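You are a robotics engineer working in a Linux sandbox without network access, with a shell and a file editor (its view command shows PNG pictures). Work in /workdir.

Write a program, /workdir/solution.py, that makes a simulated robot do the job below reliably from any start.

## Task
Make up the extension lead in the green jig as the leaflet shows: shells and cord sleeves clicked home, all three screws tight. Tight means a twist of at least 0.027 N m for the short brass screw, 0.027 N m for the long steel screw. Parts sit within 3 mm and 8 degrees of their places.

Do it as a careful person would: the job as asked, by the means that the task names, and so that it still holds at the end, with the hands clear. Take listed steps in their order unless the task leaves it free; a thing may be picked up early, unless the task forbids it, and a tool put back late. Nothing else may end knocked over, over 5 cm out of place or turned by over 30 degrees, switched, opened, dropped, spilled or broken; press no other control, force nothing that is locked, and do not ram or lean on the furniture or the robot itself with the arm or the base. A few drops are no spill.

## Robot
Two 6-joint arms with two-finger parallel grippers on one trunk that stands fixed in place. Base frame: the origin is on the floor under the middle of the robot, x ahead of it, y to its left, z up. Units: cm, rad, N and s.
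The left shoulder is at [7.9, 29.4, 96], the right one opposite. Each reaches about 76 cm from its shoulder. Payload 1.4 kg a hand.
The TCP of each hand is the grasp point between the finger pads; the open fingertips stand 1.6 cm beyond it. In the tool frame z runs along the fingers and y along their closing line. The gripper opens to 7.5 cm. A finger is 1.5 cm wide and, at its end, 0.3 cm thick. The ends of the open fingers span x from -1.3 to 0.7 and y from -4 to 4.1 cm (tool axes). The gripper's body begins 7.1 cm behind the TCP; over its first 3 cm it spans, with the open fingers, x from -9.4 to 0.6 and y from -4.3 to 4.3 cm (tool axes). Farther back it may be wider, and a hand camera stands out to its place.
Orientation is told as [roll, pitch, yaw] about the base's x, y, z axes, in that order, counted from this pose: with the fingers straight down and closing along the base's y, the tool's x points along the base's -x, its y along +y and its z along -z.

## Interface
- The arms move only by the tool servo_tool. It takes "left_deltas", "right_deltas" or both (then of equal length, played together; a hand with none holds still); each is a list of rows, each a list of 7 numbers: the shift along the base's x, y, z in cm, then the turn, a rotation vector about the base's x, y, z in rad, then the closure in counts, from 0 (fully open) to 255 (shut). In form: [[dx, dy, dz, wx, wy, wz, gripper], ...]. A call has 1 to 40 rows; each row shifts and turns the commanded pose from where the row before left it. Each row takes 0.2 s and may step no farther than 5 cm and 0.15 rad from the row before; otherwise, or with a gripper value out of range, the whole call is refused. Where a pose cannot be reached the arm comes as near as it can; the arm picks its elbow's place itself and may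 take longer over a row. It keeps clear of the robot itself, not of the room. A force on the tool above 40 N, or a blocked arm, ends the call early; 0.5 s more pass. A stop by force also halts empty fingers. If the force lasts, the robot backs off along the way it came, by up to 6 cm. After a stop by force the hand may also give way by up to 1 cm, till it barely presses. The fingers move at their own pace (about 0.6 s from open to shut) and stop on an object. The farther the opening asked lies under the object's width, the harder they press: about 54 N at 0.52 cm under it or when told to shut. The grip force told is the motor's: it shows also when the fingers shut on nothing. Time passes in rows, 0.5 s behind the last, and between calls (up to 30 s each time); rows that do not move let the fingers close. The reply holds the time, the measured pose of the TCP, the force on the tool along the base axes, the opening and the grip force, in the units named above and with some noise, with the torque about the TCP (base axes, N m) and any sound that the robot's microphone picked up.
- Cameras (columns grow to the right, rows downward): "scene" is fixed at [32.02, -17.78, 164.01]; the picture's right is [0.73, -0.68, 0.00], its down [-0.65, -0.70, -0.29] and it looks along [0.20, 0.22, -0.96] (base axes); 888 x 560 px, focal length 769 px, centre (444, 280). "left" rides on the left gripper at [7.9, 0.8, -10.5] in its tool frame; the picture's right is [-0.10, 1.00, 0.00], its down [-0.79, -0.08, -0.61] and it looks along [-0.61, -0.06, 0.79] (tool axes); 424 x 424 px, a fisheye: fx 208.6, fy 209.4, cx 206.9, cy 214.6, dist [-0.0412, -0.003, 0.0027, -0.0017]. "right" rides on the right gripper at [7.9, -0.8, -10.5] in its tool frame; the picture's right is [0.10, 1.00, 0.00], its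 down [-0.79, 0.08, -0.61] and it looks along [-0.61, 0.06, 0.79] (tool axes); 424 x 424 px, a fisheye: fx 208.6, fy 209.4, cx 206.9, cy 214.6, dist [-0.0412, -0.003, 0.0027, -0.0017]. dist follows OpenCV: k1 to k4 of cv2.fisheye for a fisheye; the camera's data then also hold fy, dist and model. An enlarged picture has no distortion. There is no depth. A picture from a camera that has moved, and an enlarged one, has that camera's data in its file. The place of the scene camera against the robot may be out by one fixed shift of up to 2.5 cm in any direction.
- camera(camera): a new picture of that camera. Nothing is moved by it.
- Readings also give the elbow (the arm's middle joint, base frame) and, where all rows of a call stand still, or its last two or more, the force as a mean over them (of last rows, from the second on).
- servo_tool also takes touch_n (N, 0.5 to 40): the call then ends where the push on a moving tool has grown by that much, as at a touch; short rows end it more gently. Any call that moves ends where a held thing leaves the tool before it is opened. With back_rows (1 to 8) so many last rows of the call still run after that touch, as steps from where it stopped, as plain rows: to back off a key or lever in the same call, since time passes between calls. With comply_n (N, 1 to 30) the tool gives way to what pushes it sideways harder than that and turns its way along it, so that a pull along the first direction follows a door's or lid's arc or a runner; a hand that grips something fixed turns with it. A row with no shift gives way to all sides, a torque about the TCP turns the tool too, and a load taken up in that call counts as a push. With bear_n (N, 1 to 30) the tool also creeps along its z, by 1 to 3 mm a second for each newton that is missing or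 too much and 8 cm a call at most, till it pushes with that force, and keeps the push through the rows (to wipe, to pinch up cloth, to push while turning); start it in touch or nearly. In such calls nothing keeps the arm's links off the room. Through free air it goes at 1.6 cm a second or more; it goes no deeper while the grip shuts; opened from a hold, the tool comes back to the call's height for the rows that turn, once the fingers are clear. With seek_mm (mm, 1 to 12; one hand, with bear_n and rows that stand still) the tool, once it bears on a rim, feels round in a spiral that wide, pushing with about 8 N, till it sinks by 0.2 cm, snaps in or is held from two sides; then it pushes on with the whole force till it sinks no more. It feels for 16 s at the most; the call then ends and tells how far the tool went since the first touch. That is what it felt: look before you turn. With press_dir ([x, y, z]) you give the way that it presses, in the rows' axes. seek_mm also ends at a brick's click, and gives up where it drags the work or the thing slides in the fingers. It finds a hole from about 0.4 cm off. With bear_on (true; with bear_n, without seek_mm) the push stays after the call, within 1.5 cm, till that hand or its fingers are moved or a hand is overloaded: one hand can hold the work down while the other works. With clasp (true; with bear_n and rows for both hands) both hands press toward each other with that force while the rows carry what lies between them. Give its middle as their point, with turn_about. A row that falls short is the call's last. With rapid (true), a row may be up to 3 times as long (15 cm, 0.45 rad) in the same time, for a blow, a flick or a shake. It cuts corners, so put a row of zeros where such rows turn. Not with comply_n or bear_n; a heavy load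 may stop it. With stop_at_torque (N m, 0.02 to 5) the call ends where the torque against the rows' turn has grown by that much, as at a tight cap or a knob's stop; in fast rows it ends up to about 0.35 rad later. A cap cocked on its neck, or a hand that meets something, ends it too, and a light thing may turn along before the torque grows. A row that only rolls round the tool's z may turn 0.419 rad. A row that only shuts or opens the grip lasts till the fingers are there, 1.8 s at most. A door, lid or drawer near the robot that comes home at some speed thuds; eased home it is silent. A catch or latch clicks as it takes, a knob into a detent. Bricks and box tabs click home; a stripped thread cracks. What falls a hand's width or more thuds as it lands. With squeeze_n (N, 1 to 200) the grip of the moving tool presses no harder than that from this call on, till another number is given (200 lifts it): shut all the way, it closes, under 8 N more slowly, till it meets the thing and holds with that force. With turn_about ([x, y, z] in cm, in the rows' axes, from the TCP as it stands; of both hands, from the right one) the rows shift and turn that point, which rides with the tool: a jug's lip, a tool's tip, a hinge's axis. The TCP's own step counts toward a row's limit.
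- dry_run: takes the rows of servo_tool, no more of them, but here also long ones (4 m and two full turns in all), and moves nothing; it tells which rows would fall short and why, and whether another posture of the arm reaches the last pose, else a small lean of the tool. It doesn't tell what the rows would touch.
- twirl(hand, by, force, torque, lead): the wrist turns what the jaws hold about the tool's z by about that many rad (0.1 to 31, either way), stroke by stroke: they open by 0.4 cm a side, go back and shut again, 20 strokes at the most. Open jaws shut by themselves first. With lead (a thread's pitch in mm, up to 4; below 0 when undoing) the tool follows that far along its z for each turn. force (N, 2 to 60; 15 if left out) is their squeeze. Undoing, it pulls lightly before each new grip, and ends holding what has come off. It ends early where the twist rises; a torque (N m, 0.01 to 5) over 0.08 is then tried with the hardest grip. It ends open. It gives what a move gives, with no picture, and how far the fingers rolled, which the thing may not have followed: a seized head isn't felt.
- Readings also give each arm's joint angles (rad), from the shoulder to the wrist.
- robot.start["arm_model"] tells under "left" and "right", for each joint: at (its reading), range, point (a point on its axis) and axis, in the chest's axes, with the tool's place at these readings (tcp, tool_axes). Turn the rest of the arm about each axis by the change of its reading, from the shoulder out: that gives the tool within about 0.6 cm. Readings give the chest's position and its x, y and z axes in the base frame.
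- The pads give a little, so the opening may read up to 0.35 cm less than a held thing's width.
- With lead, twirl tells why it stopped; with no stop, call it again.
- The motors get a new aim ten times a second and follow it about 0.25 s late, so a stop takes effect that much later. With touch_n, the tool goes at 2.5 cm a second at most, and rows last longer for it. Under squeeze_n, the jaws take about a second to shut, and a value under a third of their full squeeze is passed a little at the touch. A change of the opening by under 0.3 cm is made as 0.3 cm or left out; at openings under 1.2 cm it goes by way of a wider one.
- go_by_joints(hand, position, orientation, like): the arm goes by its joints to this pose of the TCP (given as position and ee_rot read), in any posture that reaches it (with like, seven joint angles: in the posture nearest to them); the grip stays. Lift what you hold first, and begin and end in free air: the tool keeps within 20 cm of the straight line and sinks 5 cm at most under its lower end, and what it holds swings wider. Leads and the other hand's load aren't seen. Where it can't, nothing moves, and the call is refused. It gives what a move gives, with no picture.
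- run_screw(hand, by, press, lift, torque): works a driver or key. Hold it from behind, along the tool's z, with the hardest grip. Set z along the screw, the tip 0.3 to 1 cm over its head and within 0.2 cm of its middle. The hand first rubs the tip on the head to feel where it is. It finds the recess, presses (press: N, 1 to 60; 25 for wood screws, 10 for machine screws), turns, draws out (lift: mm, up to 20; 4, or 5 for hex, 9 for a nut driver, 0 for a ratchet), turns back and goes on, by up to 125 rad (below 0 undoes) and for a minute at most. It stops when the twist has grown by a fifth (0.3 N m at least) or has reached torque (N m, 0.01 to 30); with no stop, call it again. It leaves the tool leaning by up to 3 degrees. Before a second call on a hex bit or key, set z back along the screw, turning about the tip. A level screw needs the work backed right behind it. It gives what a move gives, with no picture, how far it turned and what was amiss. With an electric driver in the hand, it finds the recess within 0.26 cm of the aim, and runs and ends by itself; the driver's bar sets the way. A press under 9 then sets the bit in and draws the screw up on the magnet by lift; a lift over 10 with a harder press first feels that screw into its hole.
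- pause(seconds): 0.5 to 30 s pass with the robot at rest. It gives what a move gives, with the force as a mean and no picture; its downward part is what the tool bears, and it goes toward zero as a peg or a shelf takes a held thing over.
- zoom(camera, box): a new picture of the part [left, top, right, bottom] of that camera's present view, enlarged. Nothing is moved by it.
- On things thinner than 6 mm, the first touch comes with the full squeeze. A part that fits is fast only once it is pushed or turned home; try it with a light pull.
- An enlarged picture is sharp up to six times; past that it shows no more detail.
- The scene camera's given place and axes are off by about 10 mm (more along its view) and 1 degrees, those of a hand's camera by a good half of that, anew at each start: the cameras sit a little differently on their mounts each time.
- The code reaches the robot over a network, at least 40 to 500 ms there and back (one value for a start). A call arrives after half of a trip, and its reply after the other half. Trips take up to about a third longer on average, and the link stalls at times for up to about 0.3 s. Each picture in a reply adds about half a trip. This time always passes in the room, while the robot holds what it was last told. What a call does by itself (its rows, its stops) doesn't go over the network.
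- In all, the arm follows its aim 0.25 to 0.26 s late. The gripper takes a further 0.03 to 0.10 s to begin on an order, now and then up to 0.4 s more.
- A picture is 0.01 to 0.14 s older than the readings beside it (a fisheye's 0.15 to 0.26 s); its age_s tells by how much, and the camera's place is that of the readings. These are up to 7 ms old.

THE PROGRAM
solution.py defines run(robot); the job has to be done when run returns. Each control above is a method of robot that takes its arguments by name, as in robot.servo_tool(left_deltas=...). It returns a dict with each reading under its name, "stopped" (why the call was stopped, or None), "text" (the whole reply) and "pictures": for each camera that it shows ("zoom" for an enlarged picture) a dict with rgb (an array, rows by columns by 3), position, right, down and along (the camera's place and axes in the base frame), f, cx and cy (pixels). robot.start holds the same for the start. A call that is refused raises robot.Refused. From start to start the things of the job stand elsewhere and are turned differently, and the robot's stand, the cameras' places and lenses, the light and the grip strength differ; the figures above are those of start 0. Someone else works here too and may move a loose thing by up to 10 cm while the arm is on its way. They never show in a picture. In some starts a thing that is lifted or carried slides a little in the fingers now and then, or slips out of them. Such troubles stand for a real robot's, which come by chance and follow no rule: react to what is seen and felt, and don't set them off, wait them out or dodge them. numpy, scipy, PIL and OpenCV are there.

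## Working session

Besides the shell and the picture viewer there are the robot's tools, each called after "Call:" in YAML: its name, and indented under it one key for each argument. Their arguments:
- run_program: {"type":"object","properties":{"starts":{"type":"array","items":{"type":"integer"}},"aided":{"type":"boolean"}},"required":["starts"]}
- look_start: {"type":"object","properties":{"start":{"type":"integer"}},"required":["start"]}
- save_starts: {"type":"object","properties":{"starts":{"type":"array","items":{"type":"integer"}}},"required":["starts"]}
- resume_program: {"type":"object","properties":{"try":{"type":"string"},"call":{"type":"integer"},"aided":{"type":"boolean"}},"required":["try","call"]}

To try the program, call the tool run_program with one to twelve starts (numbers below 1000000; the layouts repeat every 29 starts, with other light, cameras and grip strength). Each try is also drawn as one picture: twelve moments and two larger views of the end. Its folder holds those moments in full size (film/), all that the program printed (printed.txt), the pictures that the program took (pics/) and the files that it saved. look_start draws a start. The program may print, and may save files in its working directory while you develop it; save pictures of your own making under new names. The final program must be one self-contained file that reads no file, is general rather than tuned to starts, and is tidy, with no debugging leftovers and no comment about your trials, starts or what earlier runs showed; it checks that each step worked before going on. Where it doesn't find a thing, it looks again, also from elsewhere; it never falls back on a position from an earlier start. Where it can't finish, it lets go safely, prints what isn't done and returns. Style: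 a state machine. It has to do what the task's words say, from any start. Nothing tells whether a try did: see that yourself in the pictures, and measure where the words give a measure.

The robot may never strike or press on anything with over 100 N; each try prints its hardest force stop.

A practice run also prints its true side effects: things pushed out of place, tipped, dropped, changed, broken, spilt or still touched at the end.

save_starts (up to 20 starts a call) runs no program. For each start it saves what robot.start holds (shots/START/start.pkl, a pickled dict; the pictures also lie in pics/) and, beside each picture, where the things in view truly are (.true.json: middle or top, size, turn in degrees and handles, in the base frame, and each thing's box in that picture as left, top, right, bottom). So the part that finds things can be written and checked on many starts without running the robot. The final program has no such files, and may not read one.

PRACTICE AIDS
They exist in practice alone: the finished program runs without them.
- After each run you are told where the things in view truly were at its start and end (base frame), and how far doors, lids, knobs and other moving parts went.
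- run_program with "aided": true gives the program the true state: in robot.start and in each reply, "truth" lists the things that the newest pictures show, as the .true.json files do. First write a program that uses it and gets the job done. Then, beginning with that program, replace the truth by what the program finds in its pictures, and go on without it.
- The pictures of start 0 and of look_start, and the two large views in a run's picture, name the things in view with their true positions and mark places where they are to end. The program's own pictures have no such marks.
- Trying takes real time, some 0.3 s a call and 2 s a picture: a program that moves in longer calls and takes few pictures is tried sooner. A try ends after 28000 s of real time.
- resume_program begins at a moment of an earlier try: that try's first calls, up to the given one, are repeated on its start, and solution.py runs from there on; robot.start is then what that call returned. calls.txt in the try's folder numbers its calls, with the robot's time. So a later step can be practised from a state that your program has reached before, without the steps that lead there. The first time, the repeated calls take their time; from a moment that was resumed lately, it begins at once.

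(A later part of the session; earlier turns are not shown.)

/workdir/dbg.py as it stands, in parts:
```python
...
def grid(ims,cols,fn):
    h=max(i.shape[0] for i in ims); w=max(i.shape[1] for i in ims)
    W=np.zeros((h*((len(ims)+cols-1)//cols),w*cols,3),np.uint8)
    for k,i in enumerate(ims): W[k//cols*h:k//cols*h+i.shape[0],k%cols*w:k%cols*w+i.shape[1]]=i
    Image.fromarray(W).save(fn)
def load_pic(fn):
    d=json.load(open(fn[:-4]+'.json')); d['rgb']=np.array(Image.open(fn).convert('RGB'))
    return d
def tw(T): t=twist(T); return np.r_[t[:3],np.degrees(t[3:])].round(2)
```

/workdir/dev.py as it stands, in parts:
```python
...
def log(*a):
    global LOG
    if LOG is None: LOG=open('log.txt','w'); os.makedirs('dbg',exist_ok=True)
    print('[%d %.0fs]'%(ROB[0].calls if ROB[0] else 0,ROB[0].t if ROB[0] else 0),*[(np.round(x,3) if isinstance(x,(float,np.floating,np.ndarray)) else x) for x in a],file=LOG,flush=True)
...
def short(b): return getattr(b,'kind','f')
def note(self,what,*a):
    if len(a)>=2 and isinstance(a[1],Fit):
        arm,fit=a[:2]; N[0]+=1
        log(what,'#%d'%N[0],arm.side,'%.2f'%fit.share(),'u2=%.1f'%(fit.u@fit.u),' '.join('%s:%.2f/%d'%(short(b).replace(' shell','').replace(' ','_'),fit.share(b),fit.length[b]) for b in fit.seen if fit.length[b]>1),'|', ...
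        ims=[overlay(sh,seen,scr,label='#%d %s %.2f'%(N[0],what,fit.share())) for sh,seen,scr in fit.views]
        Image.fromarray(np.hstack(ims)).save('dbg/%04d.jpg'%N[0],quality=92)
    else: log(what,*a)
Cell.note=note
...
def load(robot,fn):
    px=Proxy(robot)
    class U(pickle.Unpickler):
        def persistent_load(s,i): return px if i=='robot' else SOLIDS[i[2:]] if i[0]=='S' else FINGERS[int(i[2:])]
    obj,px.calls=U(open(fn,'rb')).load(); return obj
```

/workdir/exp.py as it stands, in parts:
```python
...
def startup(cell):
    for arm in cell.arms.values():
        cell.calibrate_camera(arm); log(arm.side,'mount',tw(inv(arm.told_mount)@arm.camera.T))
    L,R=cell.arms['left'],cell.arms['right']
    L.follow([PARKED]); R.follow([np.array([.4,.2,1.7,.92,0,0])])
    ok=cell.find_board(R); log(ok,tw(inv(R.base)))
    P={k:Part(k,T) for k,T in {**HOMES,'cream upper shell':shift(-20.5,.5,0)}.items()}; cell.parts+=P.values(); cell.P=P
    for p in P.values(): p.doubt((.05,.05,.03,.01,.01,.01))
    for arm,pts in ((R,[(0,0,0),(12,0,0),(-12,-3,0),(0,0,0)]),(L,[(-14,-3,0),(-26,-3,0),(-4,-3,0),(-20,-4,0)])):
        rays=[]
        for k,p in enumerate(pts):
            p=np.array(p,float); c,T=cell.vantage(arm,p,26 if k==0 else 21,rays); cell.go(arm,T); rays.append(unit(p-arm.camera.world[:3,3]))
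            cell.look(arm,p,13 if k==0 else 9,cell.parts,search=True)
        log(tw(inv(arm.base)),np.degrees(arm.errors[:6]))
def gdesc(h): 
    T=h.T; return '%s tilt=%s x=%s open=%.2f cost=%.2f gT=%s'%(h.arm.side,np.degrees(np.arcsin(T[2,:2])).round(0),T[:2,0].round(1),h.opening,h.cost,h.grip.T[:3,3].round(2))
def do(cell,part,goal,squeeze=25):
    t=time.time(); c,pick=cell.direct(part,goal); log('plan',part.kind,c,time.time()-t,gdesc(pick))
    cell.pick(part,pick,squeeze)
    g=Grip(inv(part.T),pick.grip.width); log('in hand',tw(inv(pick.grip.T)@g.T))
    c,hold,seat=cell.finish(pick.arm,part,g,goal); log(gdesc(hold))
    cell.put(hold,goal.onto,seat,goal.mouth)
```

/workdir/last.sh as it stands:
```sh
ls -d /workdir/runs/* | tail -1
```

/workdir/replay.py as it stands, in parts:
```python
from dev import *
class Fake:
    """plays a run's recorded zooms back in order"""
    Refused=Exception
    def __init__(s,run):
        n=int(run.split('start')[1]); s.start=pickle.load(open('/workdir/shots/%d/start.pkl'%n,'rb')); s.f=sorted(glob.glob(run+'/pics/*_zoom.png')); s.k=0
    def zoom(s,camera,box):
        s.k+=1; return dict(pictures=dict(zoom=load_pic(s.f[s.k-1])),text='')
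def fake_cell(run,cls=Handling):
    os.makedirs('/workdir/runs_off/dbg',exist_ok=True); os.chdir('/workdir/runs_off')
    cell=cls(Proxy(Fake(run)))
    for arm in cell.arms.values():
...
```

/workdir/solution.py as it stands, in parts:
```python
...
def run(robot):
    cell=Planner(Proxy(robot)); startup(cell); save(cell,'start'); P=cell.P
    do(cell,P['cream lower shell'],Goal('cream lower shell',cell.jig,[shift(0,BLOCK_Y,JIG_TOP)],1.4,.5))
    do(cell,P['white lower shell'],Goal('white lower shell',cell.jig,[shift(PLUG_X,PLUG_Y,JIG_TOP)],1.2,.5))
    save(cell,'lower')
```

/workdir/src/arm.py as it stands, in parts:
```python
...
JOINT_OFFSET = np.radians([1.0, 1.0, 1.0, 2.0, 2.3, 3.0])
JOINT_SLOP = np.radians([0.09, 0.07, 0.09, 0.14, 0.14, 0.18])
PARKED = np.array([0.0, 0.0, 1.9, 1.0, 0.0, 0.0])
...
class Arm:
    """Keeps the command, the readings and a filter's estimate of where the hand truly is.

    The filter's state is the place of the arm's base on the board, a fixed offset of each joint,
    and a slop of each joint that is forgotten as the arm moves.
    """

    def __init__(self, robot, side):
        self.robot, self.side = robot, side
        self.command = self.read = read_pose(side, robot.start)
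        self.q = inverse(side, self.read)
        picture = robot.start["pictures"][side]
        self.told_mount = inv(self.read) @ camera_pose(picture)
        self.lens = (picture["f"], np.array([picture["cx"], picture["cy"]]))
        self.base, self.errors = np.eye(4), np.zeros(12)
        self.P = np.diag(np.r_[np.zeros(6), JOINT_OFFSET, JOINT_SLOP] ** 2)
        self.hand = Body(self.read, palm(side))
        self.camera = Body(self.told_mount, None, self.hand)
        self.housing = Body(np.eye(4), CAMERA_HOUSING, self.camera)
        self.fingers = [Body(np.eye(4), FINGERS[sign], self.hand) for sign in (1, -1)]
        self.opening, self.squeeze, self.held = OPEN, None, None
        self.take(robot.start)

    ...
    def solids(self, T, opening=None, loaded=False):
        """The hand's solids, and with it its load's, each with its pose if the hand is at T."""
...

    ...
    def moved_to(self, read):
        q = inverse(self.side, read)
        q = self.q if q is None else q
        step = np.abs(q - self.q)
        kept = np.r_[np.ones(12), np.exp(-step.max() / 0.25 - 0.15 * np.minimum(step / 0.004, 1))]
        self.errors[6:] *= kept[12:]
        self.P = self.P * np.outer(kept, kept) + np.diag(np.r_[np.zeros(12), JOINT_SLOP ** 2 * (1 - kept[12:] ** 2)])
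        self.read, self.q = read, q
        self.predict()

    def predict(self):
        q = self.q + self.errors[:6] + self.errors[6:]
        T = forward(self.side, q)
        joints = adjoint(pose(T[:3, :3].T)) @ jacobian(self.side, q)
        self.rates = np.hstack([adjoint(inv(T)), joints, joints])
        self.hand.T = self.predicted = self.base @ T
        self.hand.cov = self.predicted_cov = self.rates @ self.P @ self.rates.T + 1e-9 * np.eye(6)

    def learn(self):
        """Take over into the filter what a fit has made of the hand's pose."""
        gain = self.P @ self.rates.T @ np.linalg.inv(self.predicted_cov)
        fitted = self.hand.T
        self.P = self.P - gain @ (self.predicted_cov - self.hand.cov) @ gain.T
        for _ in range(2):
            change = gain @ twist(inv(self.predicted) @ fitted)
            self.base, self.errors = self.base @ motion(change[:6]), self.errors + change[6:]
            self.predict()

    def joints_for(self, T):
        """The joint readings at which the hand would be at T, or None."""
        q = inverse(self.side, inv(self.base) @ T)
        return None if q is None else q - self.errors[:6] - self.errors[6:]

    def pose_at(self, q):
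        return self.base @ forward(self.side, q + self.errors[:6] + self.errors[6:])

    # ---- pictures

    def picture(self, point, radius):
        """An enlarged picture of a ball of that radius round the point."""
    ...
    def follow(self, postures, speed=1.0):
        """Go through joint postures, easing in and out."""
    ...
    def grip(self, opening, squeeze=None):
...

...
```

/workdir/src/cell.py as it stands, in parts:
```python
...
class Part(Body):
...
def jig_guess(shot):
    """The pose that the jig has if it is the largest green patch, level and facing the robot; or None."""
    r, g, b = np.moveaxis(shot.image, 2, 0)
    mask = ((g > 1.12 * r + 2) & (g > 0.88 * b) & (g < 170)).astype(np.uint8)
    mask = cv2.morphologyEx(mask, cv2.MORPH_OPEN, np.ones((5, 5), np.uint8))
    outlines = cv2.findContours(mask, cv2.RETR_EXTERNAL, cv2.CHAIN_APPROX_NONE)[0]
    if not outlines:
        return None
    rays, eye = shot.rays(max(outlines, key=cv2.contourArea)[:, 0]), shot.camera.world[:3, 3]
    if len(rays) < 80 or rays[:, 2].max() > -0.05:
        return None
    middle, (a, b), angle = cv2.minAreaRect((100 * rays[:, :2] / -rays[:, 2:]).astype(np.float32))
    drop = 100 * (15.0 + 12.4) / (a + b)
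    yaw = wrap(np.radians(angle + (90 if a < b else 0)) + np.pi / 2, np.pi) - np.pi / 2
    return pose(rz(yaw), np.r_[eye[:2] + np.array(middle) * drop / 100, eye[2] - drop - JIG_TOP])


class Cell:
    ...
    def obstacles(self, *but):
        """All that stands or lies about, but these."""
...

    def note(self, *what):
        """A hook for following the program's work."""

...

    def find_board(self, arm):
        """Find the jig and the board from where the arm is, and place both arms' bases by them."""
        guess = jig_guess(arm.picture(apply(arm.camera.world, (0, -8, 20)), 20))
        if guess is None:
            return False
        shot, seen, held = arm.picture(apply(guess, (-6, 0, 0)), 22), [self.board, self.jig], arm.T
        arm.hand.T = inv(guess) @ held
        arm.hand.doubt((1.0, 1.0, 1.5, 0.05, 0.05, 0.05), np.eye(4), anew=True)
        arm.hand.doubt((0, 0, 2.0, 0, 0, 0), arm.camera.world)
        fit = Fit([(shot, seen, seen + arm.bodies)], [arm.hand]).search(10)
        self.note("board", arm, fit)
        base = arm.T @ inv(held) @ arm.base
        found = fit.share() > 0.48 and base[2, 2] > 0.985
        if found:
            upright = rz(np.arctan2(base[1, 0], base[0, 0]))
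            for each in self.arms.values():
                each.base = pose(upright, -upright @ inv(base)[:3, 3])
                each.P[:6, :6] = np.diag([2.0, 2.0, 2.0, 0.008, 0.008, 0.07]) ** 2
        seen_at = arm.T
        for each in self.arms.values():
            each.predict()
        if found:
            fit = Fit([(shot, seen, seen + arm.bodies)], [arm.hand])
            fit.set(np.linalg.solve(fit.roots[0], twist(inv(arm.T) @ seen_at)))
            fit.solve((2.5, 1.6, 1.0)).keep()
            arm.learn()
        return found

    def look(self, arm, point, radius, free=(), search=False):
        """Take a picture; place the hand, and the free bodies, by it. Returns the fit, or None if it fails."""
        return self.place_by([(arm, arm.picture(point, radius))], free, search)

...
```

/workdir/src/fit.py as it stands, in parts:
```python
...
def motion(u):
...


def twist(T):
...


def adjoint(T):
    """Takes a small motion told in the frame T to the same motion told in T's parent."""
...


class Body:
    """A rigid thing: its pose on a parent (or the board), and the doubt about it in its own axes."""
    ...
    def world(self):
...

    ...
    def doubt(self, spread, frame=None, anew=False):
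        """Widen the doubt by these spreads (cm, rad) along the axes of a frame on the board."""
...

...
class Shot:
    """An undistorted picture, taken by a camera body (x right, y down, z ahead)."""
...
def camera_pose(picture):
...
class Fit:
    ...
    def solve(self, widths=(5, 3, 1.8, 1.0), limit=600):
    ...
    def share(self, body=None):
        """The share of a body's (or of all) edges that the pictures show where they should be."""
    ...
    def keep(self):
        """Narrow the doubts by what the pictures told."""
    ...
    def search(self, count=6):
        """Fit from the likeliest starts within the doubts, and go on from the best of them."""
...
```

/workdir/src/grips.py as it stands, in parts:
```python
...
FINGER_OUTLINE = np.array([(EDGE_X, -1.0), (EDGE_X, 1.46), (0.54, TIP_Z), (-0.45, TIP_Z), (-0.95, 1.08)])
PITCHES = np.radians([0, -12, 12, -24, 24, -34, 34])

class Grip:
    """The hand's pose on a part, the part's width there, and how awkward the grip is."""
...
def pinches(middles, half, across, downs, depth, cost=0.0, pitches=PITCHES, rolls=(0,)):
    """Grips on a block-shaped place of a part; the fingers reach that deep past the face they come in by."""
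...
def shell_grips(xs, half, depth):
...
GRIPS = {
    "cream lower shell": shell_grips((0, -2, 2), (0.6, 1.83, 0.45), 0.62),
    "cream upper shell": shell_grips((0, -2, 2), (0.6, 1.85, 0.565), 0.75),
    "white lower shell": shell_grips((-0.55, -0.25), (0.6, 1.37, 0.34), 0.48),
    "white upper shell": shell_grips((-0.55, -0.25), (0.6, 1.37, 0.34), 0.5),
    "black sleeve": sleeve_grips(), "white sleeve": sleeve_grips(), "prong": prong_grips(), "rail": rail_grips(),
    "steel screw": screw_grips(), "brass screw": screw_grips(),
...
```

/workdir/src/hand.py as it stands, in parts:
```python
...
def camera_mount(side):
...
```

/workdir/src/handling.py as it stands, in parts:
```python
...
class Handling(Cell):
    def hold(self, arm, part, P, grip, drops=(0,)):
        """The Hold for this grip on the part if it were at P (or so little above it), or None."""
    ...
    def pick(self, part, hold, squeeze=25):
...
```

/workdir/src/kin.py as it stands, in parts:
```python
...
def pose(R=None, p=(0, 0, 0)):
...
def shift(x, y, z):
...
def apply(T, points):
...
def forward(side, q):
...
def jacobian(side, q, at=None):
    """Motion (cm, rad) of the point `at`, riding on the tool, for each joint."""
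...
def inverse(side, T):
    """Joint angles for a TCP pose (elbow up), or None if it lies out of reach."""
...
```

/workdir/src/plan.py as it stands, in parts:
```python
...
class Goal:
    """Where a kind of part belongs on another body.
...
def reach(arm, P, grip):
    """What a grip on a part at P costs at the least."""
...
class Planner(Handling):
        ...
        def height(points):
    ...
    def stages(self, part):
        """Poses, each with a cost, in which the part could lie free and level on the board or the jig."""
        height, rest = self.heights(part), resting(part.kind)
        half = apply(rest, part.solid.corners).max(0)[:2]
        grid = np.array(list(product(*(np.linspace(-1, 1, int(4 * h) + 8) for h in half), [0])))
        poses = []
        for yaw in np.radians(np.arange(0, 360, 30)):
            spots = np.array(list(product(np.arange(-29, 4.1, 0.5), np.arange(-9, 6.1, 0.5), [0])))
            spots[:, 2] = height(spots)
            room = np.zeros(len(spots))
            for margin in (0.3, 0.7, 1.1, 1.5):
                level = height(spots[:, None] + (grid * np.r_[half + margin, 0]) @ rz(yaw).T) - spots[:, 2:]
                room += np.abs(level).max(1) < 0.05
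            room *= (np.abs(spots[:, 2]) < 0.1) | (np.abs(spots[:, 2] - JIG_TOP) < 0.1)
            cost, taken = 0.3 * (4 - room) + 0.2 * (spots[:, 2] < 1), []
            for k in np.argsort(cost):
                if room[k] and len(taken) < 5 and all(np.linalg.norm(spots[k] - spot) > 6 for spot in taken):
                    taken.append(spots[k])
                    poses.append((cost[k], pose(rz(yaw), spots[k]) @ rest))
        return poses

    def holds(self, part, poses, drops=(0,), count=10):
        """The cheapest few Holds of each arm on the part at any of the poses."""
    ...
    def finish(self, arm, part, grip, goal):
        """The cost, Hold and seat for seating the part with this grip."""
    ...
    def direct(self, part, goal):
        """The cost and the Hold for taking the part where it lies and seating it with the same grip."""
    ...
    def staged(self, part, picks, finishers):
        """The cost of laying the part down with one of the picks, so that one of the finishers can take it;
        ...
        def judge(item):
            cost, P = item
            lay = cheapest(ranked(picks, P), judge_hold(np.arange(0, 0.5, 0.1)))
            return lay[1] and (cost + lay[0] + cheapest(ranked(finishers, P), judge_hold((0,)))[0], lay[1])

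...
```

```bash
cd /workdir; cut -c1-200 $(sh last.sh)/log.txt | sed -n '6,$p'
```

```text
[16 17s] True [ 52.72  -4.83  72.97  -0.08  -0.28 -84.54]
[16 17s] travel right 0 [ 0.322  1.043  0.737  1.309  0.145 -1.791]
[18 27s] look #4 right 0.72 u2=11.7 board:0.78/1155 jig:0.71/1094 cream_lower:0.79/281 white_lower:0.68/1025 white_upper:0.79/399 black_sleeve:0.28/98 white_sleeve:0.35/114 | [ 0.97 -0.19  0.37  0.29 
[18 27s] travel right 0 [0.234 0.948 1.033 1.111 0.181 1.434]
[20 36s] look #5 right 0.62 u2=5.9 board:0.68/536 jig:0.55/726 black_sleeve:0.51/355 white_sleeve:0.74/431 | [-0.12 -0.14 -0.09  0.28 -0.24  0.14] [0. 0. 0. 0. 0. 0.] [0. 0. 0. 0. 0. 0.] [0. 0. 0. 0. 
[20 36s] travel right 0 [ 0.745  1.017  0.963  0.801 -0.247 -0.423]
[22 41s] look #6 right 0.59 u2=31.0 board:0.47/1714 jig:0.59/700 cream_lower:0.64/912 white_lower:0.57/671 white_upper:0.88/312 cream_upper:0.77/490 | [ 0.25 -0.41  0.57  0.48  0.6  -0.49] [ 0.01 -0.0
[22 41s] travel right 0 [ 0.691  1.201  0.638  1.272 -0.658 -1.454]
[24 48s] look #7 right 0.64 u2=22.7 board:0.74/892 jig:0.61/1819 white_upper:0.82/64 black_sleeve:0.46/189 white_sleeve:0.50/142 | [ 0.23 -0.07 -0.03 -0.33 -0.19  0.02] [0. 0. 0. 0. 0. 0.] [0. 0. 0. 0
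[24 48s] [ 53.08  -5.49  72.8   -0.39   1.05 -89.09] [ 0.214  0.794 -0.731  0.789  2.342 -5.294]
[24 48s] travel right 0 [0.  0.  1.9 1.  0.  0. ]
[25 54s] travel left 0 [-0.294  0.891  1.044  1.2   -0.206  1.606]
[27 58s] look #8 left 0.70 u2=8.1 board:0.72/962 jig:0.66/720 cream_lower:0.68/722 white_lower:0.71/670 white_upper:0.78/253 cream_upper:0.72/421 | [ 0.03  1.12  0.32  1.75 -1.63 -7.98] [-0.    0.01 -
[27 58s] travel left 0 [-0.226  0.873  1.191  1.116 -0.241 -1.751]
[29 75s] look #9 left 0.68 u2=31.6 board:0.63/2039 cream_lower:0.77/888 white_lower:0.60/66 white_upper:0.35/27 cream_upper:0.76/557 | [-0.42 -0.13  0.08  0.17  0.08  0.15] [ 0.   -0.01  0.    0.23 -0
[29 75s] travel left 0 [-0.633  0.899  1.197  0.638  0.02   0.048]
[31 81s] look #10 left 0.69 u2=1.3 board:0.69/1544 jig:0.69/1365 white_lower:0.62/454 white_upper:0.92/329 black_sleeve:0.48/181 | [ 0.03  0.09  0.08 -0.12  0.25  0.02] [0. 0. 0. 0. 0. 0.] [ 0.   -0. 
[31 81s] travel left 0 [-0.603  0.809  1.412  0.866  0.597  1.402]
[33 88s] look #11 left 0.62 u2=7.4 board:0.53/1855 cream_lower:0.63/1167 white_lower:0.73/23 white_upper:0.91/217 screwdriver:0.42/58 cream_upper:0.77/541 | [ 0.1  -0.07 -0.04  0.04  0.39 -0.1 ] [-0. 
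[33 88s] [ 54.43  -6.66  73.58  -0.06  -0.32 -89.42] [ 0.203 -0.484 -0.181 -0.198  1.548  3.41 ]
[33 88s] CHECKPOINT start
```

```bash
cd /workdir; cat >> replay.py <<'E'
def offline(run,name):
    run=glob.glob('/workdir/runs/*'+run+'*')[-1]; os.makedirs('/workdir/runs_off/dbg',exist_ok=True); os.chdir('/workdir/runs_off')
    return load(Fake(run),run+'/cp_%s.pkl'%name)
E
cat > t1.py <<'E'
from replay import *
from exp import gdesc
cell=offline('018','start'); P=cell.P
for k,seat in (('cream lower shell',shift(0,BLOCK_Y,JIG_TOP)),('white lower shell',shift(PLUG_X,PLUG_Y,JIG_TOP))):
  part=P[k]; print(tw(part.T))
  for arm in cell.arms.values():
    a=[g for g in GRIPS[k] if reach(arm,part.world,g)<9]; b=[g for g in GRIPS[k] if reach(arm,seat,g)<9]; c=[g for g in a if g in b]
    print(arm.side,len(a),len(b),len(c))
    for g in c[:6]:
        T=part.world@g.T; print(tw(pose(g.T[:3,:3]@DOWN,g.T[:3,3])),[round(gap(arm.solids(T,g.width),[t],.3),2) for t in cell.obstacles(part)],cell.hold(arm,part,part.world,g) is not None)
  t=time.time(); picks=cell.holds(part,[part.world]); fin=cell.holds(part,[seat],np.arange(0,.51,.1)); print(len(picks),len(fin),time.time()-t)
  for h in picks[:2]+fin[:2]: print(gdesc(h))
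  t=time.time(); r=cell.staged(part,picks,fin); print(r[0],time.time()-t, r[1] and (gdesc(r[1][0]),tw(r[1][2])))
E
python3 t1.py
```

```text
[-20.53   7.19   0.62  -0.26   0.29   0.06]
left 39 19 12
[ -0.33  -0.2    1.95   7.88 -23.96  -1.68] [0.3, 0.3, 0.3, 0.3, 0.3, 0.3, np.float64(-0.64), 0.3, 0.3] False
[ -0.47  -0.19   1.9    7.76 -33.94  -2.37] [0.3, 0.3, 0.3, 0.3, 0.3, 0.3, np.float64(-0.65), 0.3, 0.3] False
[ -0.36  -0.31   1.83  12.81 -23.9   -2.72] [0.3, 0.3, 0.3, 0.3, 0.3, 0.3, np.float64(-0.7), 0.3, 0.3] False
[ -0.48  -0.29   1.78  12.62 -33.85  -3.86] [0.3, 0.3, 0.3, 0.3, 0.3, 0.3, np.float64(-0.65), 0.3, 0.3] False
[ -2.33  -0.2    1.95   7.88 -23.96  -1.68] [0.3, 0.3, 0.3, 0.3, 0.3, 0.3, np.float64(-0.43), 0.3, 0.3] False
[ -2.47  -0.19   1.9    7.76 -33.94  -2.37] [0.3, 0.3, 0.3, 0.3, 0.3, 0.3, np.float64(-0.72), 0.3, 0.3] False
right 0 158 0
1 20 1.047595739364624
left tilt=[ 0. 13.] x=[-1. -0.] open=4.76 cost=0.32 gT=[-2.03 -0.29  1.76]
left tilt=[-34.   0.] x=[-0.8  0. ] open=4.76 cost=0.00 gT=[-2.47  0.    1.91]
left tilt=[-34.   0.] x=[-0.8  0. ] open=4.76 cost=0.12 gT=[-0.47  0.    1.91]
inf 3.504390239715576 None
[-11.5    7.01   0.63   0.57   0.13   0.08]
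left 16 0 0
right 2 58 2
[-0.18 -0.29  1.62 12.62 33.85  3.86] [0.3, np.float64(-0.87), 0.3, 0.3, 0.3, 0.3, 0.3, 0.3, 0.3] False
[ 0.12 -0.29  1.62 12.62 33.85  3.86] [0.3, np.float64(-0.81), 0.3, 0.3, 0.3, 0.3, 0.3, 0.3, 0.3] False
10 10 1.4959137439727783
left tilt=[24. -9.] x=[ 0.9 -0.1] open=3.84 cost=0.15 gT=[-0.77 -0.2   1.82]
left tilt=[24. -9.] x=[ 0.9 -0.1] open=3.84 cost=0.16 gT=[-0.47 -0.2   1.82]
right tilt=[12.  0.] x=[-1.  0.] open=3.84 cost=0.12 gT=[-0.02  0.    1.86]
right tilt=[24.  0.] x=[-0.9  0. ] open=3.84 cost=0.15 gT=[-0.04  0.    1.84]
3.1713728194299375 2.6192383766174316 ('left tilt=[24. -9.] x=[ 0.9 -0.1] open=3.84 cost=0.15 gT=[-0.77 -0.2   1.82]', array([-4.5,  3.5,  1.4,  0. ,  0. ,  0. ]))
```

```bash
cd /workdir; python3 - <<'E'
s=open('src/grips.py').read()
s=s.replace('''    "cream lower shell": shell_grips((0, -2, 2), (0.6, 1.83, 0.45), 0.62),
    "cream upper shell": shell_grips((0, -2, 2), (0.6, 1.85, 0.565), 0.75),
    "white lower shell": shell_grips((-0.55, -0.25), (0.6, 1.37, 0.34), 0.48),
    "white upper shell": shell_grips((-0.55, -0.25), (0.6, 1.37, 0.34), 0.5),
''','''    "cream lower shell": [*shell_grips((0, -2.4, 2.4), (0.6, 1.83, 0.45), 0.62),
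                          *pinches([(-4.7, 0, 0.45)], (0.1, 0.6, 0.45), "x", "-z", 0.55, 0.7),
                          *pinches([(4.44, 0, 0.45)], (0.35, 0.6, 0.45), "x", "-z", 0.55, 0.7)],
    "cream upper shell": shell_grips((0, -2.4, 2.4), (0.6, 1.85, 0.565), 0.75),
    "white lower shell": shell_grips((-0.55, -0.25), (0.6, 1.37, 0.34), 0.48),
    "white upper shell": shell_grips((-0.55, -0.25), (0.6, 1.37, 0.34), 0.5),
''')
open('src/grips.py','w').write(s)
s=open('src/plan.py').read()
a=s.index("            room = np.zeros(len(spots))"); b=s.index("            for k in np.argsort(cost):")
s=s[:a]+'''            def levels(size):
                return height(spots[:, None] + (grid * np.r_[size, 0]) @ rz(yaw).T) - spots[:, 2:]

            around = [levels(half + margin) for margin in (0.3, 0.7, 1.1, 1.5)]
            room = sum((level.max(1) < 0.05) * (0.5 + 0.5 * (level.min(1) > -0.05)) for level in around)
            room *= (np.abs(levels(np.maximum(0.7 * half, np.minimum(half + 0.6, 1.2)))).max(1) < 0.05)
            room *= (np.abs(spots[:, 2]) < 0.1) | (np.abs(spots[:, 2] - JIG_TOP) < 0.1)
            cost, taken = 0.3 * (4 - room) + 0.2 * (spots[:, 2] < 1), []
'''+s[b:]
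s=s.replace("np.arange(-9, 6.1, 0.5)","np.arange(-9.5, 6.1, 0.5)").replace("np.arange(0, 0.5, 0.1)","np.arange(0, 0.7, 0.1)")
open('src/plan.py','w').write(s)
s=open('src/arm.py').read()
s=s.replace('''        self.base, self.errors = np.eye(4), np.zeros(12)
        self.P = np.diag(np.r_[np.zeros(6), JOINT_OFFSET, JOINT_SLOP] ** 2)''','''        self.base, self.tool, self.errors = np.eye(4), np.eye(4), np.zeros(12)
        self.P = np.diag(np.r_[np.zeros(6), TOOL_OFFSET, JOINT_OFFSET, JOINT_SLOP] ** 2)''')
s=s.replace("JOINT_SLOP = ","TOOL_OFFSET = np.array([0.15, 0.15, 0.15, 0.006, 0.006, 0.0])\nJOINT_SLOP = ")
s=s.replace('''the place of the arm's base on the board, a fixed offset of each joint,
    and a slop of each joint that is forgotten as the arm moves.''','''the place of the arm's base on the board, that of the hand on the wrist,
    a fixed offset of each joint, and a slop of each joint that is forgotten as the arm moves.''')
s=s.replace("kept = np.r_[np.ones(12),","kept = np.r_[np.ones(18),").replace("kept[12:]","kept[18:]").replace("np.r_[np.zeros(12), JOINT_SLOP","np.r_[np.zeros(18), JOINT_SLOP")
s=s.replace('''        T = forward(self.side, q)
        joints = adjoint(pose(T[:3, :3].T)) @ jacobian(self.side, q)
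        self.rates = np.hstack([adjoint(inv(T)), joints, joints])''','''        T = forward(self.side, q) @ self.tool
        joints = adjoint(pose(T[:3, :3].T)) @ jacobian(self.side, q, T[:3, 3])
        self.rates = np.hstack([adjoint(inv(T)), np.eye(6), joints, joints])''')
s=s.replace('''            self.base, self.errors = self.base @ motion(change[:6]), self.errors + change[6:]
''','''            self.base, self.tool = self.base @ motion(change[:6]), self.tool @ motion(change[6:12])
            self.errors = self.errors + change[12:]
''').replace("inverse(self.side, inv(self.base) @ T)","inverse(self.side, inv(self.base) @ T @ inv(self.tool))").replace("q + self.errors[:6] + self.errors[6:])\n\n    # ---- pictures","q + self.errors[:6] + self.errors[6:]) @ self.tool\n\n    # ---- pictures")
open('src/arm.py','w').write(s)
s=open('dev.py').read()
s=s.replace("' '.join(str(tw(inv(s)@b.T)) for s,b in zip(fit.start,fit.free))","' '.join(','.join('%.2f'%v if k<3 else '%.1f'%v for k,v in enumerate(tw(inv(s)@b.T))) for s,b in list(zip(fit.start,fit.free))[:3])")
s=s.replace("if fit.length[b]>1),","if fit.length[b]>1 and (b in fit.free[:3] or short(b) in ('board','jig'))),")
s=s.replace("    else: log(what,*a)","    elif what!='travel': log(what,*a)")
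open('dev.py','w').write(s)
E
sed -i 's/,1.4,.5))/,1.4,.7))/; s/,1.2,.5))/,1.2,.6))/' solution.py
python3 replay.py /workdir/runs/018_start0; cut -c1-150 runs_off/log.txt | tail -16
cat > t1.py <<'E'
from replay import *
from exp import gdesc
def ideal(J):
    cell=fake_cell('/workdir/runs/018_start0',Planner)
    for arm in cell.arms.values(): arm.base=inv(pose(rz(-np.pi/2),(J[0],J[1],73))); arm.predict()
    cell.P={k:Part(k,T) for k,T in {**HOMES,'cream upper shell':shift(-20.5,.5,0)}.items()}; cell.parts+=cell.P.values()
    return cell
if __name__=='__main__':
  for J in [(x,y) for x in (48.8,53.8) for y in (-17,-12,-7,-2,3)]:
    cell=ideal(J); P=cell.P
    for k,seat,dr in (('cream lower shell',shift(0,BLOCK_Y,JIG_TOP),.7),('white lower shell',shift(PLUG_X,PLUG_Y,JIG_TOP),.6)):
        part=P[k]; goal=Goal(k,cell.jig,[seat],1.4,dr); t=time.time(); c,pick=cell.direct(part,goal)
        out='%s %s direct %.2f %s'%(J,k[:5],c,gdesc(pick) if pick else '')
        if c>1.8:
            r=cell.staged(part,cell.holds(part,[part.world]),cell.holds(part,[seat],goal.drops)); out+=' staged %.2f %s'%(r[0],r[1] and tw(r[1][2])[[0,1,2,5]])
        print(out,'%.1fs'%(time.time()-t)); part.T=seat
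E
python3 t1.py
```

```text
[9 0s] look #4 right 0.68 u2=5.2 board:0.65/1508 jig:0.71/1094 | 0.95,-0.20,0.36,0.3,-1.4,-0.2
[9 0s] 0.613 [ 53.27  -5.82  72.73  -0.26  -0.45 -87.79] [ 0.255  0.267  0.168 -0.01   1.337 -3.853]
[10 0s] look #5 right 0.54 u2=8.6 board:0.53/725 jig:0.55/739 | -0.38,-0.06,-0.08,0.6,-0.2,0.2
[10 0s] 0.336 [ 53.33  -5.93  72.79  -0.38  -0.34 -88.55] [ 0.31  -0.073  0.527 -0.238  1.353 -4.775]
[11 0s] look #6 right 0.46 u2=16.5 board:0.41/2180 jig:0.62/698 | 0.37,-0.39,0.49,0.2,0.4,-0.4
[11 0s] 0.692 [ 53.08  -5.48  72.28  -0.22   0.77 -88.65] [ 0.223  0.363  1.206 -1.004  2.363 -4.882]
[12 0s] look #7 right 0.65 u2=7.9 board:0.71/977 jig:0.62/1819 | 0.19,0.06,-0.07,-0.3,-0.1,-0.0
[12 0s] 0.607 [ 53.11  -5.52  72.28  -0.33   0.89 -88.79] [ 0.216  0.62   0.884 -0.873  2.317 -5.   ]
[13 0s] look #8 left 0.22 u2=0.7 board:0.22/868 | -0.06,-0.39,-0.18,-1.5,0.7,0.5
[13 0s] 0.91 [ 53.71  -6.64  72.9    0.     0.   -84.89] [0. 0. 0. 0. 0. 0.]
[14 0s] look #9 left 0.49 u2=11.3 board:0.50/2118 jig:0.04/41 | -0.96,-3.14,-0.03,-4.9,2.0,-7.6
[14 0s] 1.733 [ 56.32  -7.33  73.47  -0.48   0.09 -88.94] [-0.003 -0.596 -0.542 -2.744  1.007  4.584]
[15 0s] look #10 left 0.65 u2=24.9 board:0.61/1786 jig:0.69/1347 | -0.34,0.97,0.93,-1.0,3.4,0.6
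[15 0s] 1.803 [ 54.41  -7.81  73.61  -1.05  -0.7  -92.21] [ 0.411 -0.211 -0.414 -1.736 -0.689  0.805]
[16 0s] look #11 left 0.47 u2=45.2 board:0.47/2142 | -0.36,-0.48,0.06,0.7,-1.6,0.5
[16 0s] 0.351 [ 54.16  -7.34  74.22  -1.14  -0.17 -91.26] [ 0.468 -1.08  -0.482 -0.185  0.098  1.402]
(48.8, -17) cream direct 1.18 right tilt=[24.  0.] x=[-0.9  0. ] open=4.76 cost=0.28 gT=[2.62 0.   1.92] 0.4s
(48.8, -17) white direct 0.06 right tilt=[12.  0.] x=[-1.  0.] open=3.84 cost=0.05 gT=[-0.02  0.    1.86] 0.2s
(48.8, -12) cream direct 0.84 left tilt=[-24.   0.] x=[-0.9  0. ] open=4.76 cost=0.32 gT=[-2.73  0.    1.96] 0.2s
(48.8, -12) white direct 0.40 right tilt=[24.  0.] x=[-0.9  0. ] open=3.84 cost=0.10 gT=[-0.04  0.    1.84] 0.2s
(48.8, -7) cream direct 0.34 left tilt=[-12.   0.] x=[-1.  0.] open=4.76 cost=0.02 gT=[-2.6   0.    1.96] 0.2s
(48.8, -7) white direct 2.10 left tilt=[-34.   4.] x=[-0.8  0. ] open=3.84 cost=0.01 gT=[-0.7  -0.1   1.82] staged 1.17 [-4.5  3.5  1.4  0. ] 3.8s
(48.8, -2) cream direct 0.27 left tilt=[-12.   0.] x=[-1.  0.] open=4.76 cost=0.12 gT=[-0.2   0.    1.96] 0.3s
(48.8, -2) white direct 0.72 left tilt=[-34.   0.] x=[-0.8  0. ] open=3.84 cost=0.00 gT=[-0.7   0.    1.83] 0.2s
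(48.8, 3) cream direct 0.02 left tilt=[0. 0.] x=[-1.  0.] open=4.76 cost=0.00 gT=[-2.4   0.    1.88] 0.2s
(48.8, 3) white direct 0.40 left tilt=[-24.   0.] x=[-0.9  0. ] open=3.84 cost=0.00 gT=[-0.81  0.    1.88] 0.4s
(53.8, -17) cream direct 2.13 right tilt=[-34.   0.] x=[ 0.  -0.8] open=1.80 cost=0.51 gT=[ 4.44 -0.45  1.98] staged 3.57 [ 2.5 -9.   0.   0. ] 5.9s
(53.8, -17) white direct 2.31 right tilt=[24.  8.] x=[-0.9 -0.1] open=3.84 cost=0.14 gT=[-0.03 -0.2   1.82] staged 2.66 [-4.5  3.5  1.4  0. ] 6.5s
(53.8, -12) cream direct inf  staged 5.22 [-20.5  -7.    0.  -90. ] 5.1s
(53.8, -12) white direct 3.93 right tilt=[23. 13.] x=[-0.9 -0.1] open=3.44 cost=0.24 gT=[-0.04 -0.31  1.68] staged 4.51 [-4.5  3.5  1.4  0. ] 6.2s
(53.8, -7) cream direct inf  staged 3.30 [ 2.5 -9.   0.   0. ] 4.9s
(53.8, -7) white direct inf  staged 3.29 [-4.5  3.5  1.4  0. ] 2.7s
(53.8, -2) cream direct 1.82 left tilt=[-34.   0.] x=[ 0.  -0.8] open=1.80 cost=0.20 gT=[ 4.44 -0.45  1.98] staged 3.40 [ 2.5 -9.   0.   0. ] 5.1s
(53.8, -2) white direct 3.02 left tilt=[-34.   8.] x=[-0.8  0.1] open=3.84 cost=0.04 gT=[-0.7 -0.2  1.8] staged 3.85 [-4.5  3.5  1.4  0. ] 5.4s
(53.8, 3) cream direct 1.82 left tilt=[-34.   0.] x=[ 0.  -0.8] open=1.80 cost=0.20 gT=[ 4.44 -0.45  1.98] staged 3.13 [ 2.5 -9.   0.   0. ] 5.9s
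(53.8, 3) white direct 2.36 left tilt=[-34.   4.] x=[-0.8  0. ] open=3.84 cost=0.28 gT=[-0.7  -0.1   1.82] staged 3.23 [-4.5  3.5  1.4  0. ] 5.5s
```

```bash
cd /workdir; python3 - <<'E'
s=open('src/grips.py').read()
s=s.replace('''                          *pinches([(-4.7, 0, 0.45)], (0.1, 0.6, 0.45), "x", "-z", 0.55, 0.7),
                          *pinches([(4.44, 0, 0.45)], (0.35, 0.6, 0.45), "x", "-z", 0.55, 0.7)],
''','''                          *pinches([(x, 0, 0.45) for x in BLOCK_SCREWS], (0.38, 0.38, 0.45), "x", "-z", 0.5, 0.5, STEEP)],
''').replace('''    "white lower shell": shell_grips((-0.55, -0.25), (0.6, 1.37, 0.34), 0.48),
''','''    "white lower shell": [*shell_grips((-0.55, -0.25), (0.6, 1.37, 0.34), 0.48),
                          *pinches([(PLUG_SCREW, 0, 0.34)], (0.38, 0.38, 0.34), "x", "-z", 0.38, 0.5, STEEP)],
''').replace("PITCHES = np.radians([0, -12, 12, -24, 24, -34, 34])","PITCHES, STEEP = np.radians([0, -12, 12, -24, 24, -34, 34]), np.radians([-24, -32, -40, -46])")
open('src/grips.py','w').write(s)
s=open('src/cell.py').read()
a=s.index("    def find_board(self, arm):"); b=s.index("    def look(")
s=s[:a]+'''    def find_board(self, arm):
        """Find the jig and the board from where the arm is, and place the arm's base by them."""
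        guess = jig_guess(arm.picture(apply(arm.camera.world, (0, -8, 20)), 20))
        if guess is None:
            return False
        shot, seen, held = arm.picture(apply(guess, (-6, 0, 0)), 22), [self.board, self.jig], arm.T
        arm.hand.T = inv(guess) @ held
        arm.hand.doubt((1.0, 1.0, 1.5, 0.05, 0.05, 0.05), np.eye(4), anew=True)
        arm.hand.doubt((0, 0, 2.0, 0, 0, 0), arm.camera.world)
        fit = Fit([(shot, seen, seen + arm.bodies)], [arm.hand]).search(10)
        self.note("board", arm, fit)
        seen_at, base = arm.T, arm.T @ inv(held)
        found = fit.share() > 0.48 and base[2, 2] > 0.985
        if found:
            upright = rz(np.arctan2(base[1, 0], base[0, 0]))
            arm.base = pose(upright, -upright @ inv(base)[:3, 3])
            arm.P[:6, :6] = np.diag([3.0, 3.0, 3.0, 0.008, 0.008, 0.1]) ** 2
        arm.predict()
        if found:
            fit = Fit([(shot, seen, seen + arm.bodies)], [arm.hand])
            fit.set(np.linalg.solve(fit.roots[0], twist(inv(arm.T) @ seen_at)))
            fit.solve((2.5, 1.6, 1.0)).keep()
            arm.learn()
        return found

'''+s[b:]
open('src/cell.py','w').write(s)
s=open('exp.py').read()
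s=s.replace('''    L.follow([PARKED]); R.follow([np.array([.4,.2,1.7,.92,0,0])])
    ok=cell.find_board(R); log(ok,tw(inv(R.base)))
''','''    R.follow([PARKED]); L.follow([np.array([-.65,.2,1.7,.92,0,0])]); ok=cell.find_board(L); log(ok,tw(inv(L.base)))
    L.follow([PARKED]); R.follow([np.array([.45,.2,1.7,.92,0,0])]); ok=cell.find_board(R); log(ok,tw(inv(R.base)))
''')
a=s.index("def do(")
s=s[:a]+'''def do(cell,part,goal,squeeze=25):
  for k in range(2):
    t=time.time(); c,pick=cell.direct(part,goal); stage=None
    if c>1.8:
        c2,r=cell.staged(part,cell.holds(part,[part.world]),cell.holds(part,[goal.onto.world@s for s in goal.seats],goal.drops))
        if c2+1.5<c: pick,stage=r[0],r
    log('plan',part.kind,c,time.time()-t,gdesc(pick),stage and tw(stage[2]))
    cell.pick(part,pick,squeeze)
    g=Grip(inv(part.T),pick.grip.width); log('in hand',tw(inv(pick.grip.T)@g.T))
    if stage: cell.put(stage[1],cell.board,stage[2],0.6); continue
    c,hold,seat=cell.finish(pick.arm,part,g,goal); log(gdesc(hold))
    cell.put(hold,goal.onto,seat,goal.mouth); break
'''
open('exp.py','w').write(s)
E
python3 t1.py | tail -10
```

```text
(53.8, -17) cream direct 2.96 right tilt=[-46.   0.] x=[ 0.  -0.7] open=1.86 cost=0.62 gT=[ 0.9  -0.65  1.92] staged 4.23 [ 2.5 -9.   0.   0. ] 7.8s
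(53.8, -17) white direct 2.31 right tilt=[24.  8.] x=[-0.9 -0.1] open=3.84 cost=0.14 gT=[-0.03 -0.2   1.82] staged 2.66 [-4.5  3.5  1.4  0. ] 7.1s
(53.8, -12) cream direct 2.96 left tilt=[-46.   0.] x=[ 0.  -0.7] open=1.86 cost=0.62 gT=[-1.9  -0.65  1.92] staged 4.41 [ 2.5 -9.   0.   0. ] 7.0s
(53.8, -12) white direct 3.40 right tilt=[-46.   0.] x=[ 0.  -0.7] open=1.46 cost=0.84 gT=[-0.46 -0.67  1.82] staged 3.97 [-4.5  3.5  1.4  0. ] 8.2s
(53.8, -7) cream direct 2.96 left tilt=[-46.   0.] x=[ 0.  -0.7] open=1.86 cost=0.62 gT=[-1.9  -0.65  1.92] staged 4.34 [ 2.5 -9.   0.   0. ] 9.0s
(53.8, -7) white direct 3.46 left tilt=[-46.   0.] x=[ 0.  -0.7] open=1.46 cost=0.84 gT=[-0.46 -0.67  1.82] staged 3.29 [-4.5  3.5  1.4  0. ] 4.7s
(53.8, -2) cream direct 2.96 left tilt=[-46.   0.] x=[ 0.  -0.7] open=1.86 cost=0.62 gT=[-1.9  -0.65  1.92] staged 4.04 [ 2.5 -9.   0.   0. ] 7.9s
(53.8, -2) white direct 3.02 left tilt=[-34.   8.] x=[-0.8  0.1] open=3.84 cost=0.04 gT=[-0.7 -0.2  1.8] staged 3.85 [-4.5  3.5  1.4  0. ] 9.4s
(53.8, 3) cream direct 2.00 left tilt=[0. 8.] x=[-1.  0.] open=4.76 cost=0.09 gT=[-2.4  -0.18  1.87] staged 3.13 [ 2.5 -9.   0.   0. ] 8.7s
(53.8, 3) white direct 2.36 left tilt=[-34.   4.] x=[-0.8  0. ] open=3.84 cost=0.28 gT=[-0.7  -0.1   1.82] staged 3.23 [-4.5  3.5  1.4  0. ] 7.9s
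```

Call:
run_program:
  starts: [0]

```text
start 0: the program crashed; ended at 54 s after 27 calls; force stops 0; side effects: none; picture: runs/019_start0/film.png
truly, at the start (base frame, cm): brass prong middle [51.5, 6.3, 73.3], turned 98.0 degrees; brass contact rail middle [49.3, 27.2, 72.2], turned 156.0 degrees; brass prong middle [46.6, 7.3, 73.3], turned 139.0 degrees; brass contact rail middle [48.4, 12.8, 73.5], turned 2.0 degrees; white lower shell middle [60.8, 4.5, 74.0], turned -90.0 degrees; cream lower shell middle [61.0, 13.5, 74.0], turned -90.0 degrees; white upper shell middle [54.6, 4.5, 74.0], turned -90.0 degrees; cream upper shell middle [54.3, 13.5, 73.6], turned -90.0 degrees; white cord sleeve middle [57.0, -21.1, 74.0], turned -90.0 degrees; black cord sleeve middle [51.2, -21.6, 74.0], turned -90.0 degrees; long steel screw middle [55.1, 21.5, 73.2], turned 63.0 degrees; long steel screw middle [42.3, 21.3, 72.2], turned 157.0 degrees; yellow flat screwdriver middle [60.1, 21.8, 79.7], turned -90.0 degrees; green jig middle [53.8, -7.0, 74.4], turned -90.0 degrees; lead work board middle [53.8, -10.0, 74.6], turned -90.0 degrees; short grey cord middle [53.8, -34.6, 73.3]
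truly, at the end (base frame, cm): brass prong middle [51.5, 6.3, 73.3], turned 98.0 degrees; brass contact rail middle [49.3, 27.2, 72.2], turned 156.0 degrees; brass prong middle [46.6, 7.3, 73.3], turned 139.0 degrees; brass contact rail middle [48.4, 12.8, 73.5], turned 2.0 degrees; white lower shell middle [60.8, 4.5, 74.0], turned -90.0 degrees; cream lower shell middle [61.0, 13.5, 74.0], turned -90.0 degrees; white upper shell middle [54.6, 4.5, 74.0], turned -90.0 degrees; cream upper shell middle [54.3, 13.5, 73.6], turned -90.0 degrees; white cord sleeve middle [57.0, -21.1, 74.0], turned -90.0 degrees; black cord sleeve middle [51.2, -21.6, 74.0], turned -90.0 degrees; long steel screw middle [55.1, 21.5, 73.2], turned 63.0 degrees; long steel screw middle [42.3, 21.3, 72.2], turned 157.0 degrees; green jig middle [53.8, -7.0, 74.4], turned -90.0 degrees; lead work board middle [53.8, -10.0, 74.6], turned -90.0 degrees; yellow flat screwdriver middle [60.1, 21.8, 79.7], turned -90.0 degrees; extension lead leaflet middle [77.5, -10.8, 84.4], turned -90.0 degrees
Traceback (most recent call last):
  File "solution.py", line 4, in run
    cell=Planner(Proxy(robot)); startup(cell); save(cell,'start'); P=cell.P
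                                ~~~~~~~^^^^^^
  File "/workdir/exp.py", line 13, in startup
    p=np.array(p,float); c,T=cell.vantage(arm,p,26 if k==0 else 21,rays); cell.go(arm,T); rays.append(unit(p-arm.camera.world[:3,3]))
                                                                          ~~~~~~~^^^^^^^
  File "/workdir/src/cell.py", line 192, in go
    q = arm.joints_for(T)
  File "/workdir/src/arm.py", line 105, in joints_for
    q = inverse(self.side, inv(self.base) @ T @ inv(self.tool))
                           ~~~~~~~~~~~~~~~^~~
ValueError: matmul: Input operand 1 does not have enough dimensions (has 0, gufunc core with signature (n?,k),(k,m?)->(n?,m?) requires 1)
```

```bash
cd /workdir; cut -c1-200 $(sh last.sh)/log.txt | sed -n '5,$p'
```

```text
[15 16s] False [0. 0. 0. 0. 0. 0.]
[19 23s] board #3 right 0.63 u2=4.2 board:0.61/997 jig:0.65/839 | -1.63,-1.44,3.54,-3.2,0.6,0.2
[19 23s] True [ 52.82  -4.91  72.83  -0.05  -0.2  -84.87]
[21 33s] look #4 right 0.73 u2=5.7 board:0.78/1157 jig:0.73/1088 cream_lower:0.93/201 white_lower:0.69/1035 | 0.94,-0.08,0.44,0.1,-1.3,-0.2 -0.03,-0.01,0.00,0.1,-0.1,-0.0 -0.01,0.02,-0.00,0.1,0.2,0.0
[23 43s] look #5 right 0.63 u2=7.9 board:0.68/541 jig:0.57/801 | -0.31,-0.14,-0.03,0.5,-0.3,0.1 0.00,0.00,0.00,0.0,0.0,0.0 0.00,0.00,0.00,0.0,0.0,0.0
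[25 48s] look #6 right 0.59 u2=30.1 board:0.47/1705 jig:0.59/691 cream_lower:0.63/862 white_lower:0.58/669 | 0.12,-0.45,0.54,0.5,0.6,-0.5 0.00,0.01,0.01,-0.2,0.2,0.0 0.01,-0.00,0.03,0.5,-0.0,0.0
[27 54s] look #7 right 0.64 u2=16.6 board:0.75/855 jig:0.61/1832 | 0.11,0.02,0.04,-0.5,-0.2,0.1 0.00,0.00,0.00,0.0,0.0,0.0 0.00,0.00,0.00,0.0,0.0,0.0
[27 54s] [ 53.19  -5.6   72.27  -0.29   1.06 -88.93] [ 0.093  0.917  0.005 -0.145  2.293 -5.026]
```

```bash
cd /workdir; python3 - <<'E'
from dev import *
fs=sorted(glob.glob('runs/019_start0/pics/*zoom.png'))
ims=[]
for f in fs[6:8]:
    p=load_pic(f); sh=Shot(p,Body(camera_pose(p))); print(jig_guess(sh) is not None,p['position'])
    r,g,b=np.moveaxis(sh.image,2,0); mask=((g > 1.12 * r + 2) & (g > 0.88 * b) & (g < 170))
    ims+=[p['rgb'],np.dstack([mask*255]*3).astype(np.uint8)]
grid(ims,4,'pics/a.png')
E
```

```text
False [26.33, 15.45, 102.89]
True [28.66, -19.96, 102.88]
```

View /workdir/pics/a.png

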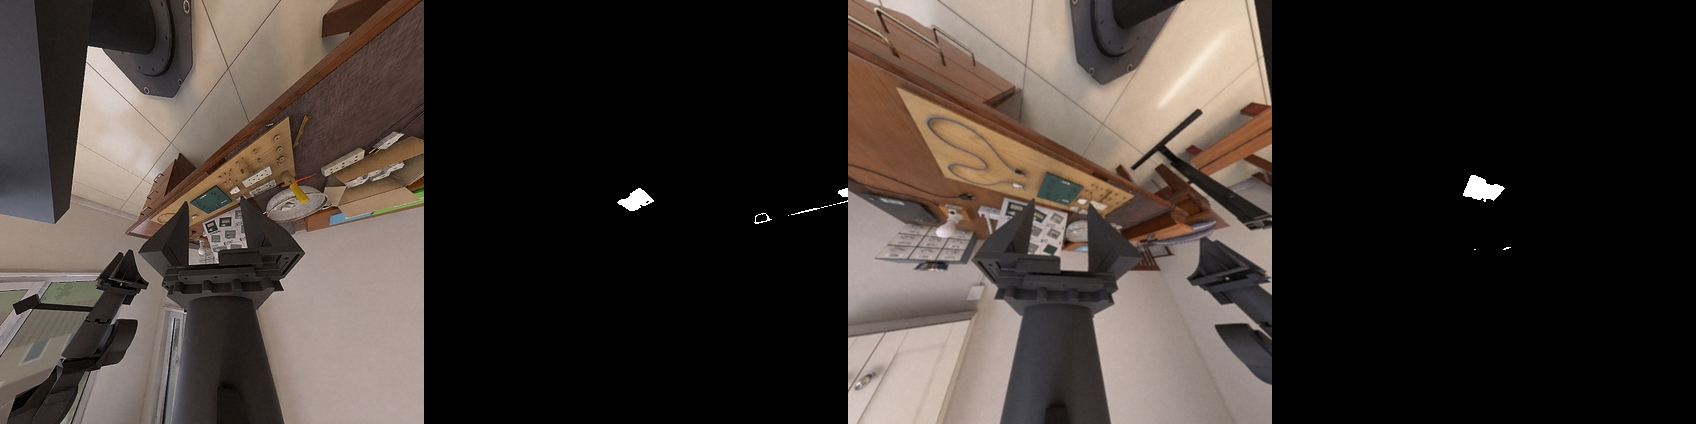

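```bash
cd /workdir; python3 - <<'E'
s=open('src/cell.py').read()
s=s.replace('''        guess = jig_guess(arm.picture(apply(arm.camera.world, (0, -8, 20)), 20))
        if guess is None:
            return False
''','''        guess = jig_guess(arm.picture(apply(arm.camera.world, (0, -6, 20)), 15))
        if guess is not None:
            guess = jig_guess(arm.picture(guess[:3, 3], 14))
        if guess is None:
            return False
''').replace("len(rays) < 80","len(rays) < 50")
open('src/cell.py','w').write(s)
s=open('exp.py').read()
s=s.replace("[-.65,.2,1.7,.92,0,0]","[-.65,.5,1.3,1.1,0,0]").replace("[.45,.2,1.7,.92,0,0]","[.5,.5,1.3,1.1,0,0]")
open('exp.py','w').write(s)
from dbg import *
T=forward('right',np.array([.5,.5,1.3,1.1,0,0])); print(T[:3,3],(T@camera_mount('right'))[:3,3])
E
```

```text
[ 42.295 -10.172  95.055] [ 33.742 -15.756 103.36 ]
```

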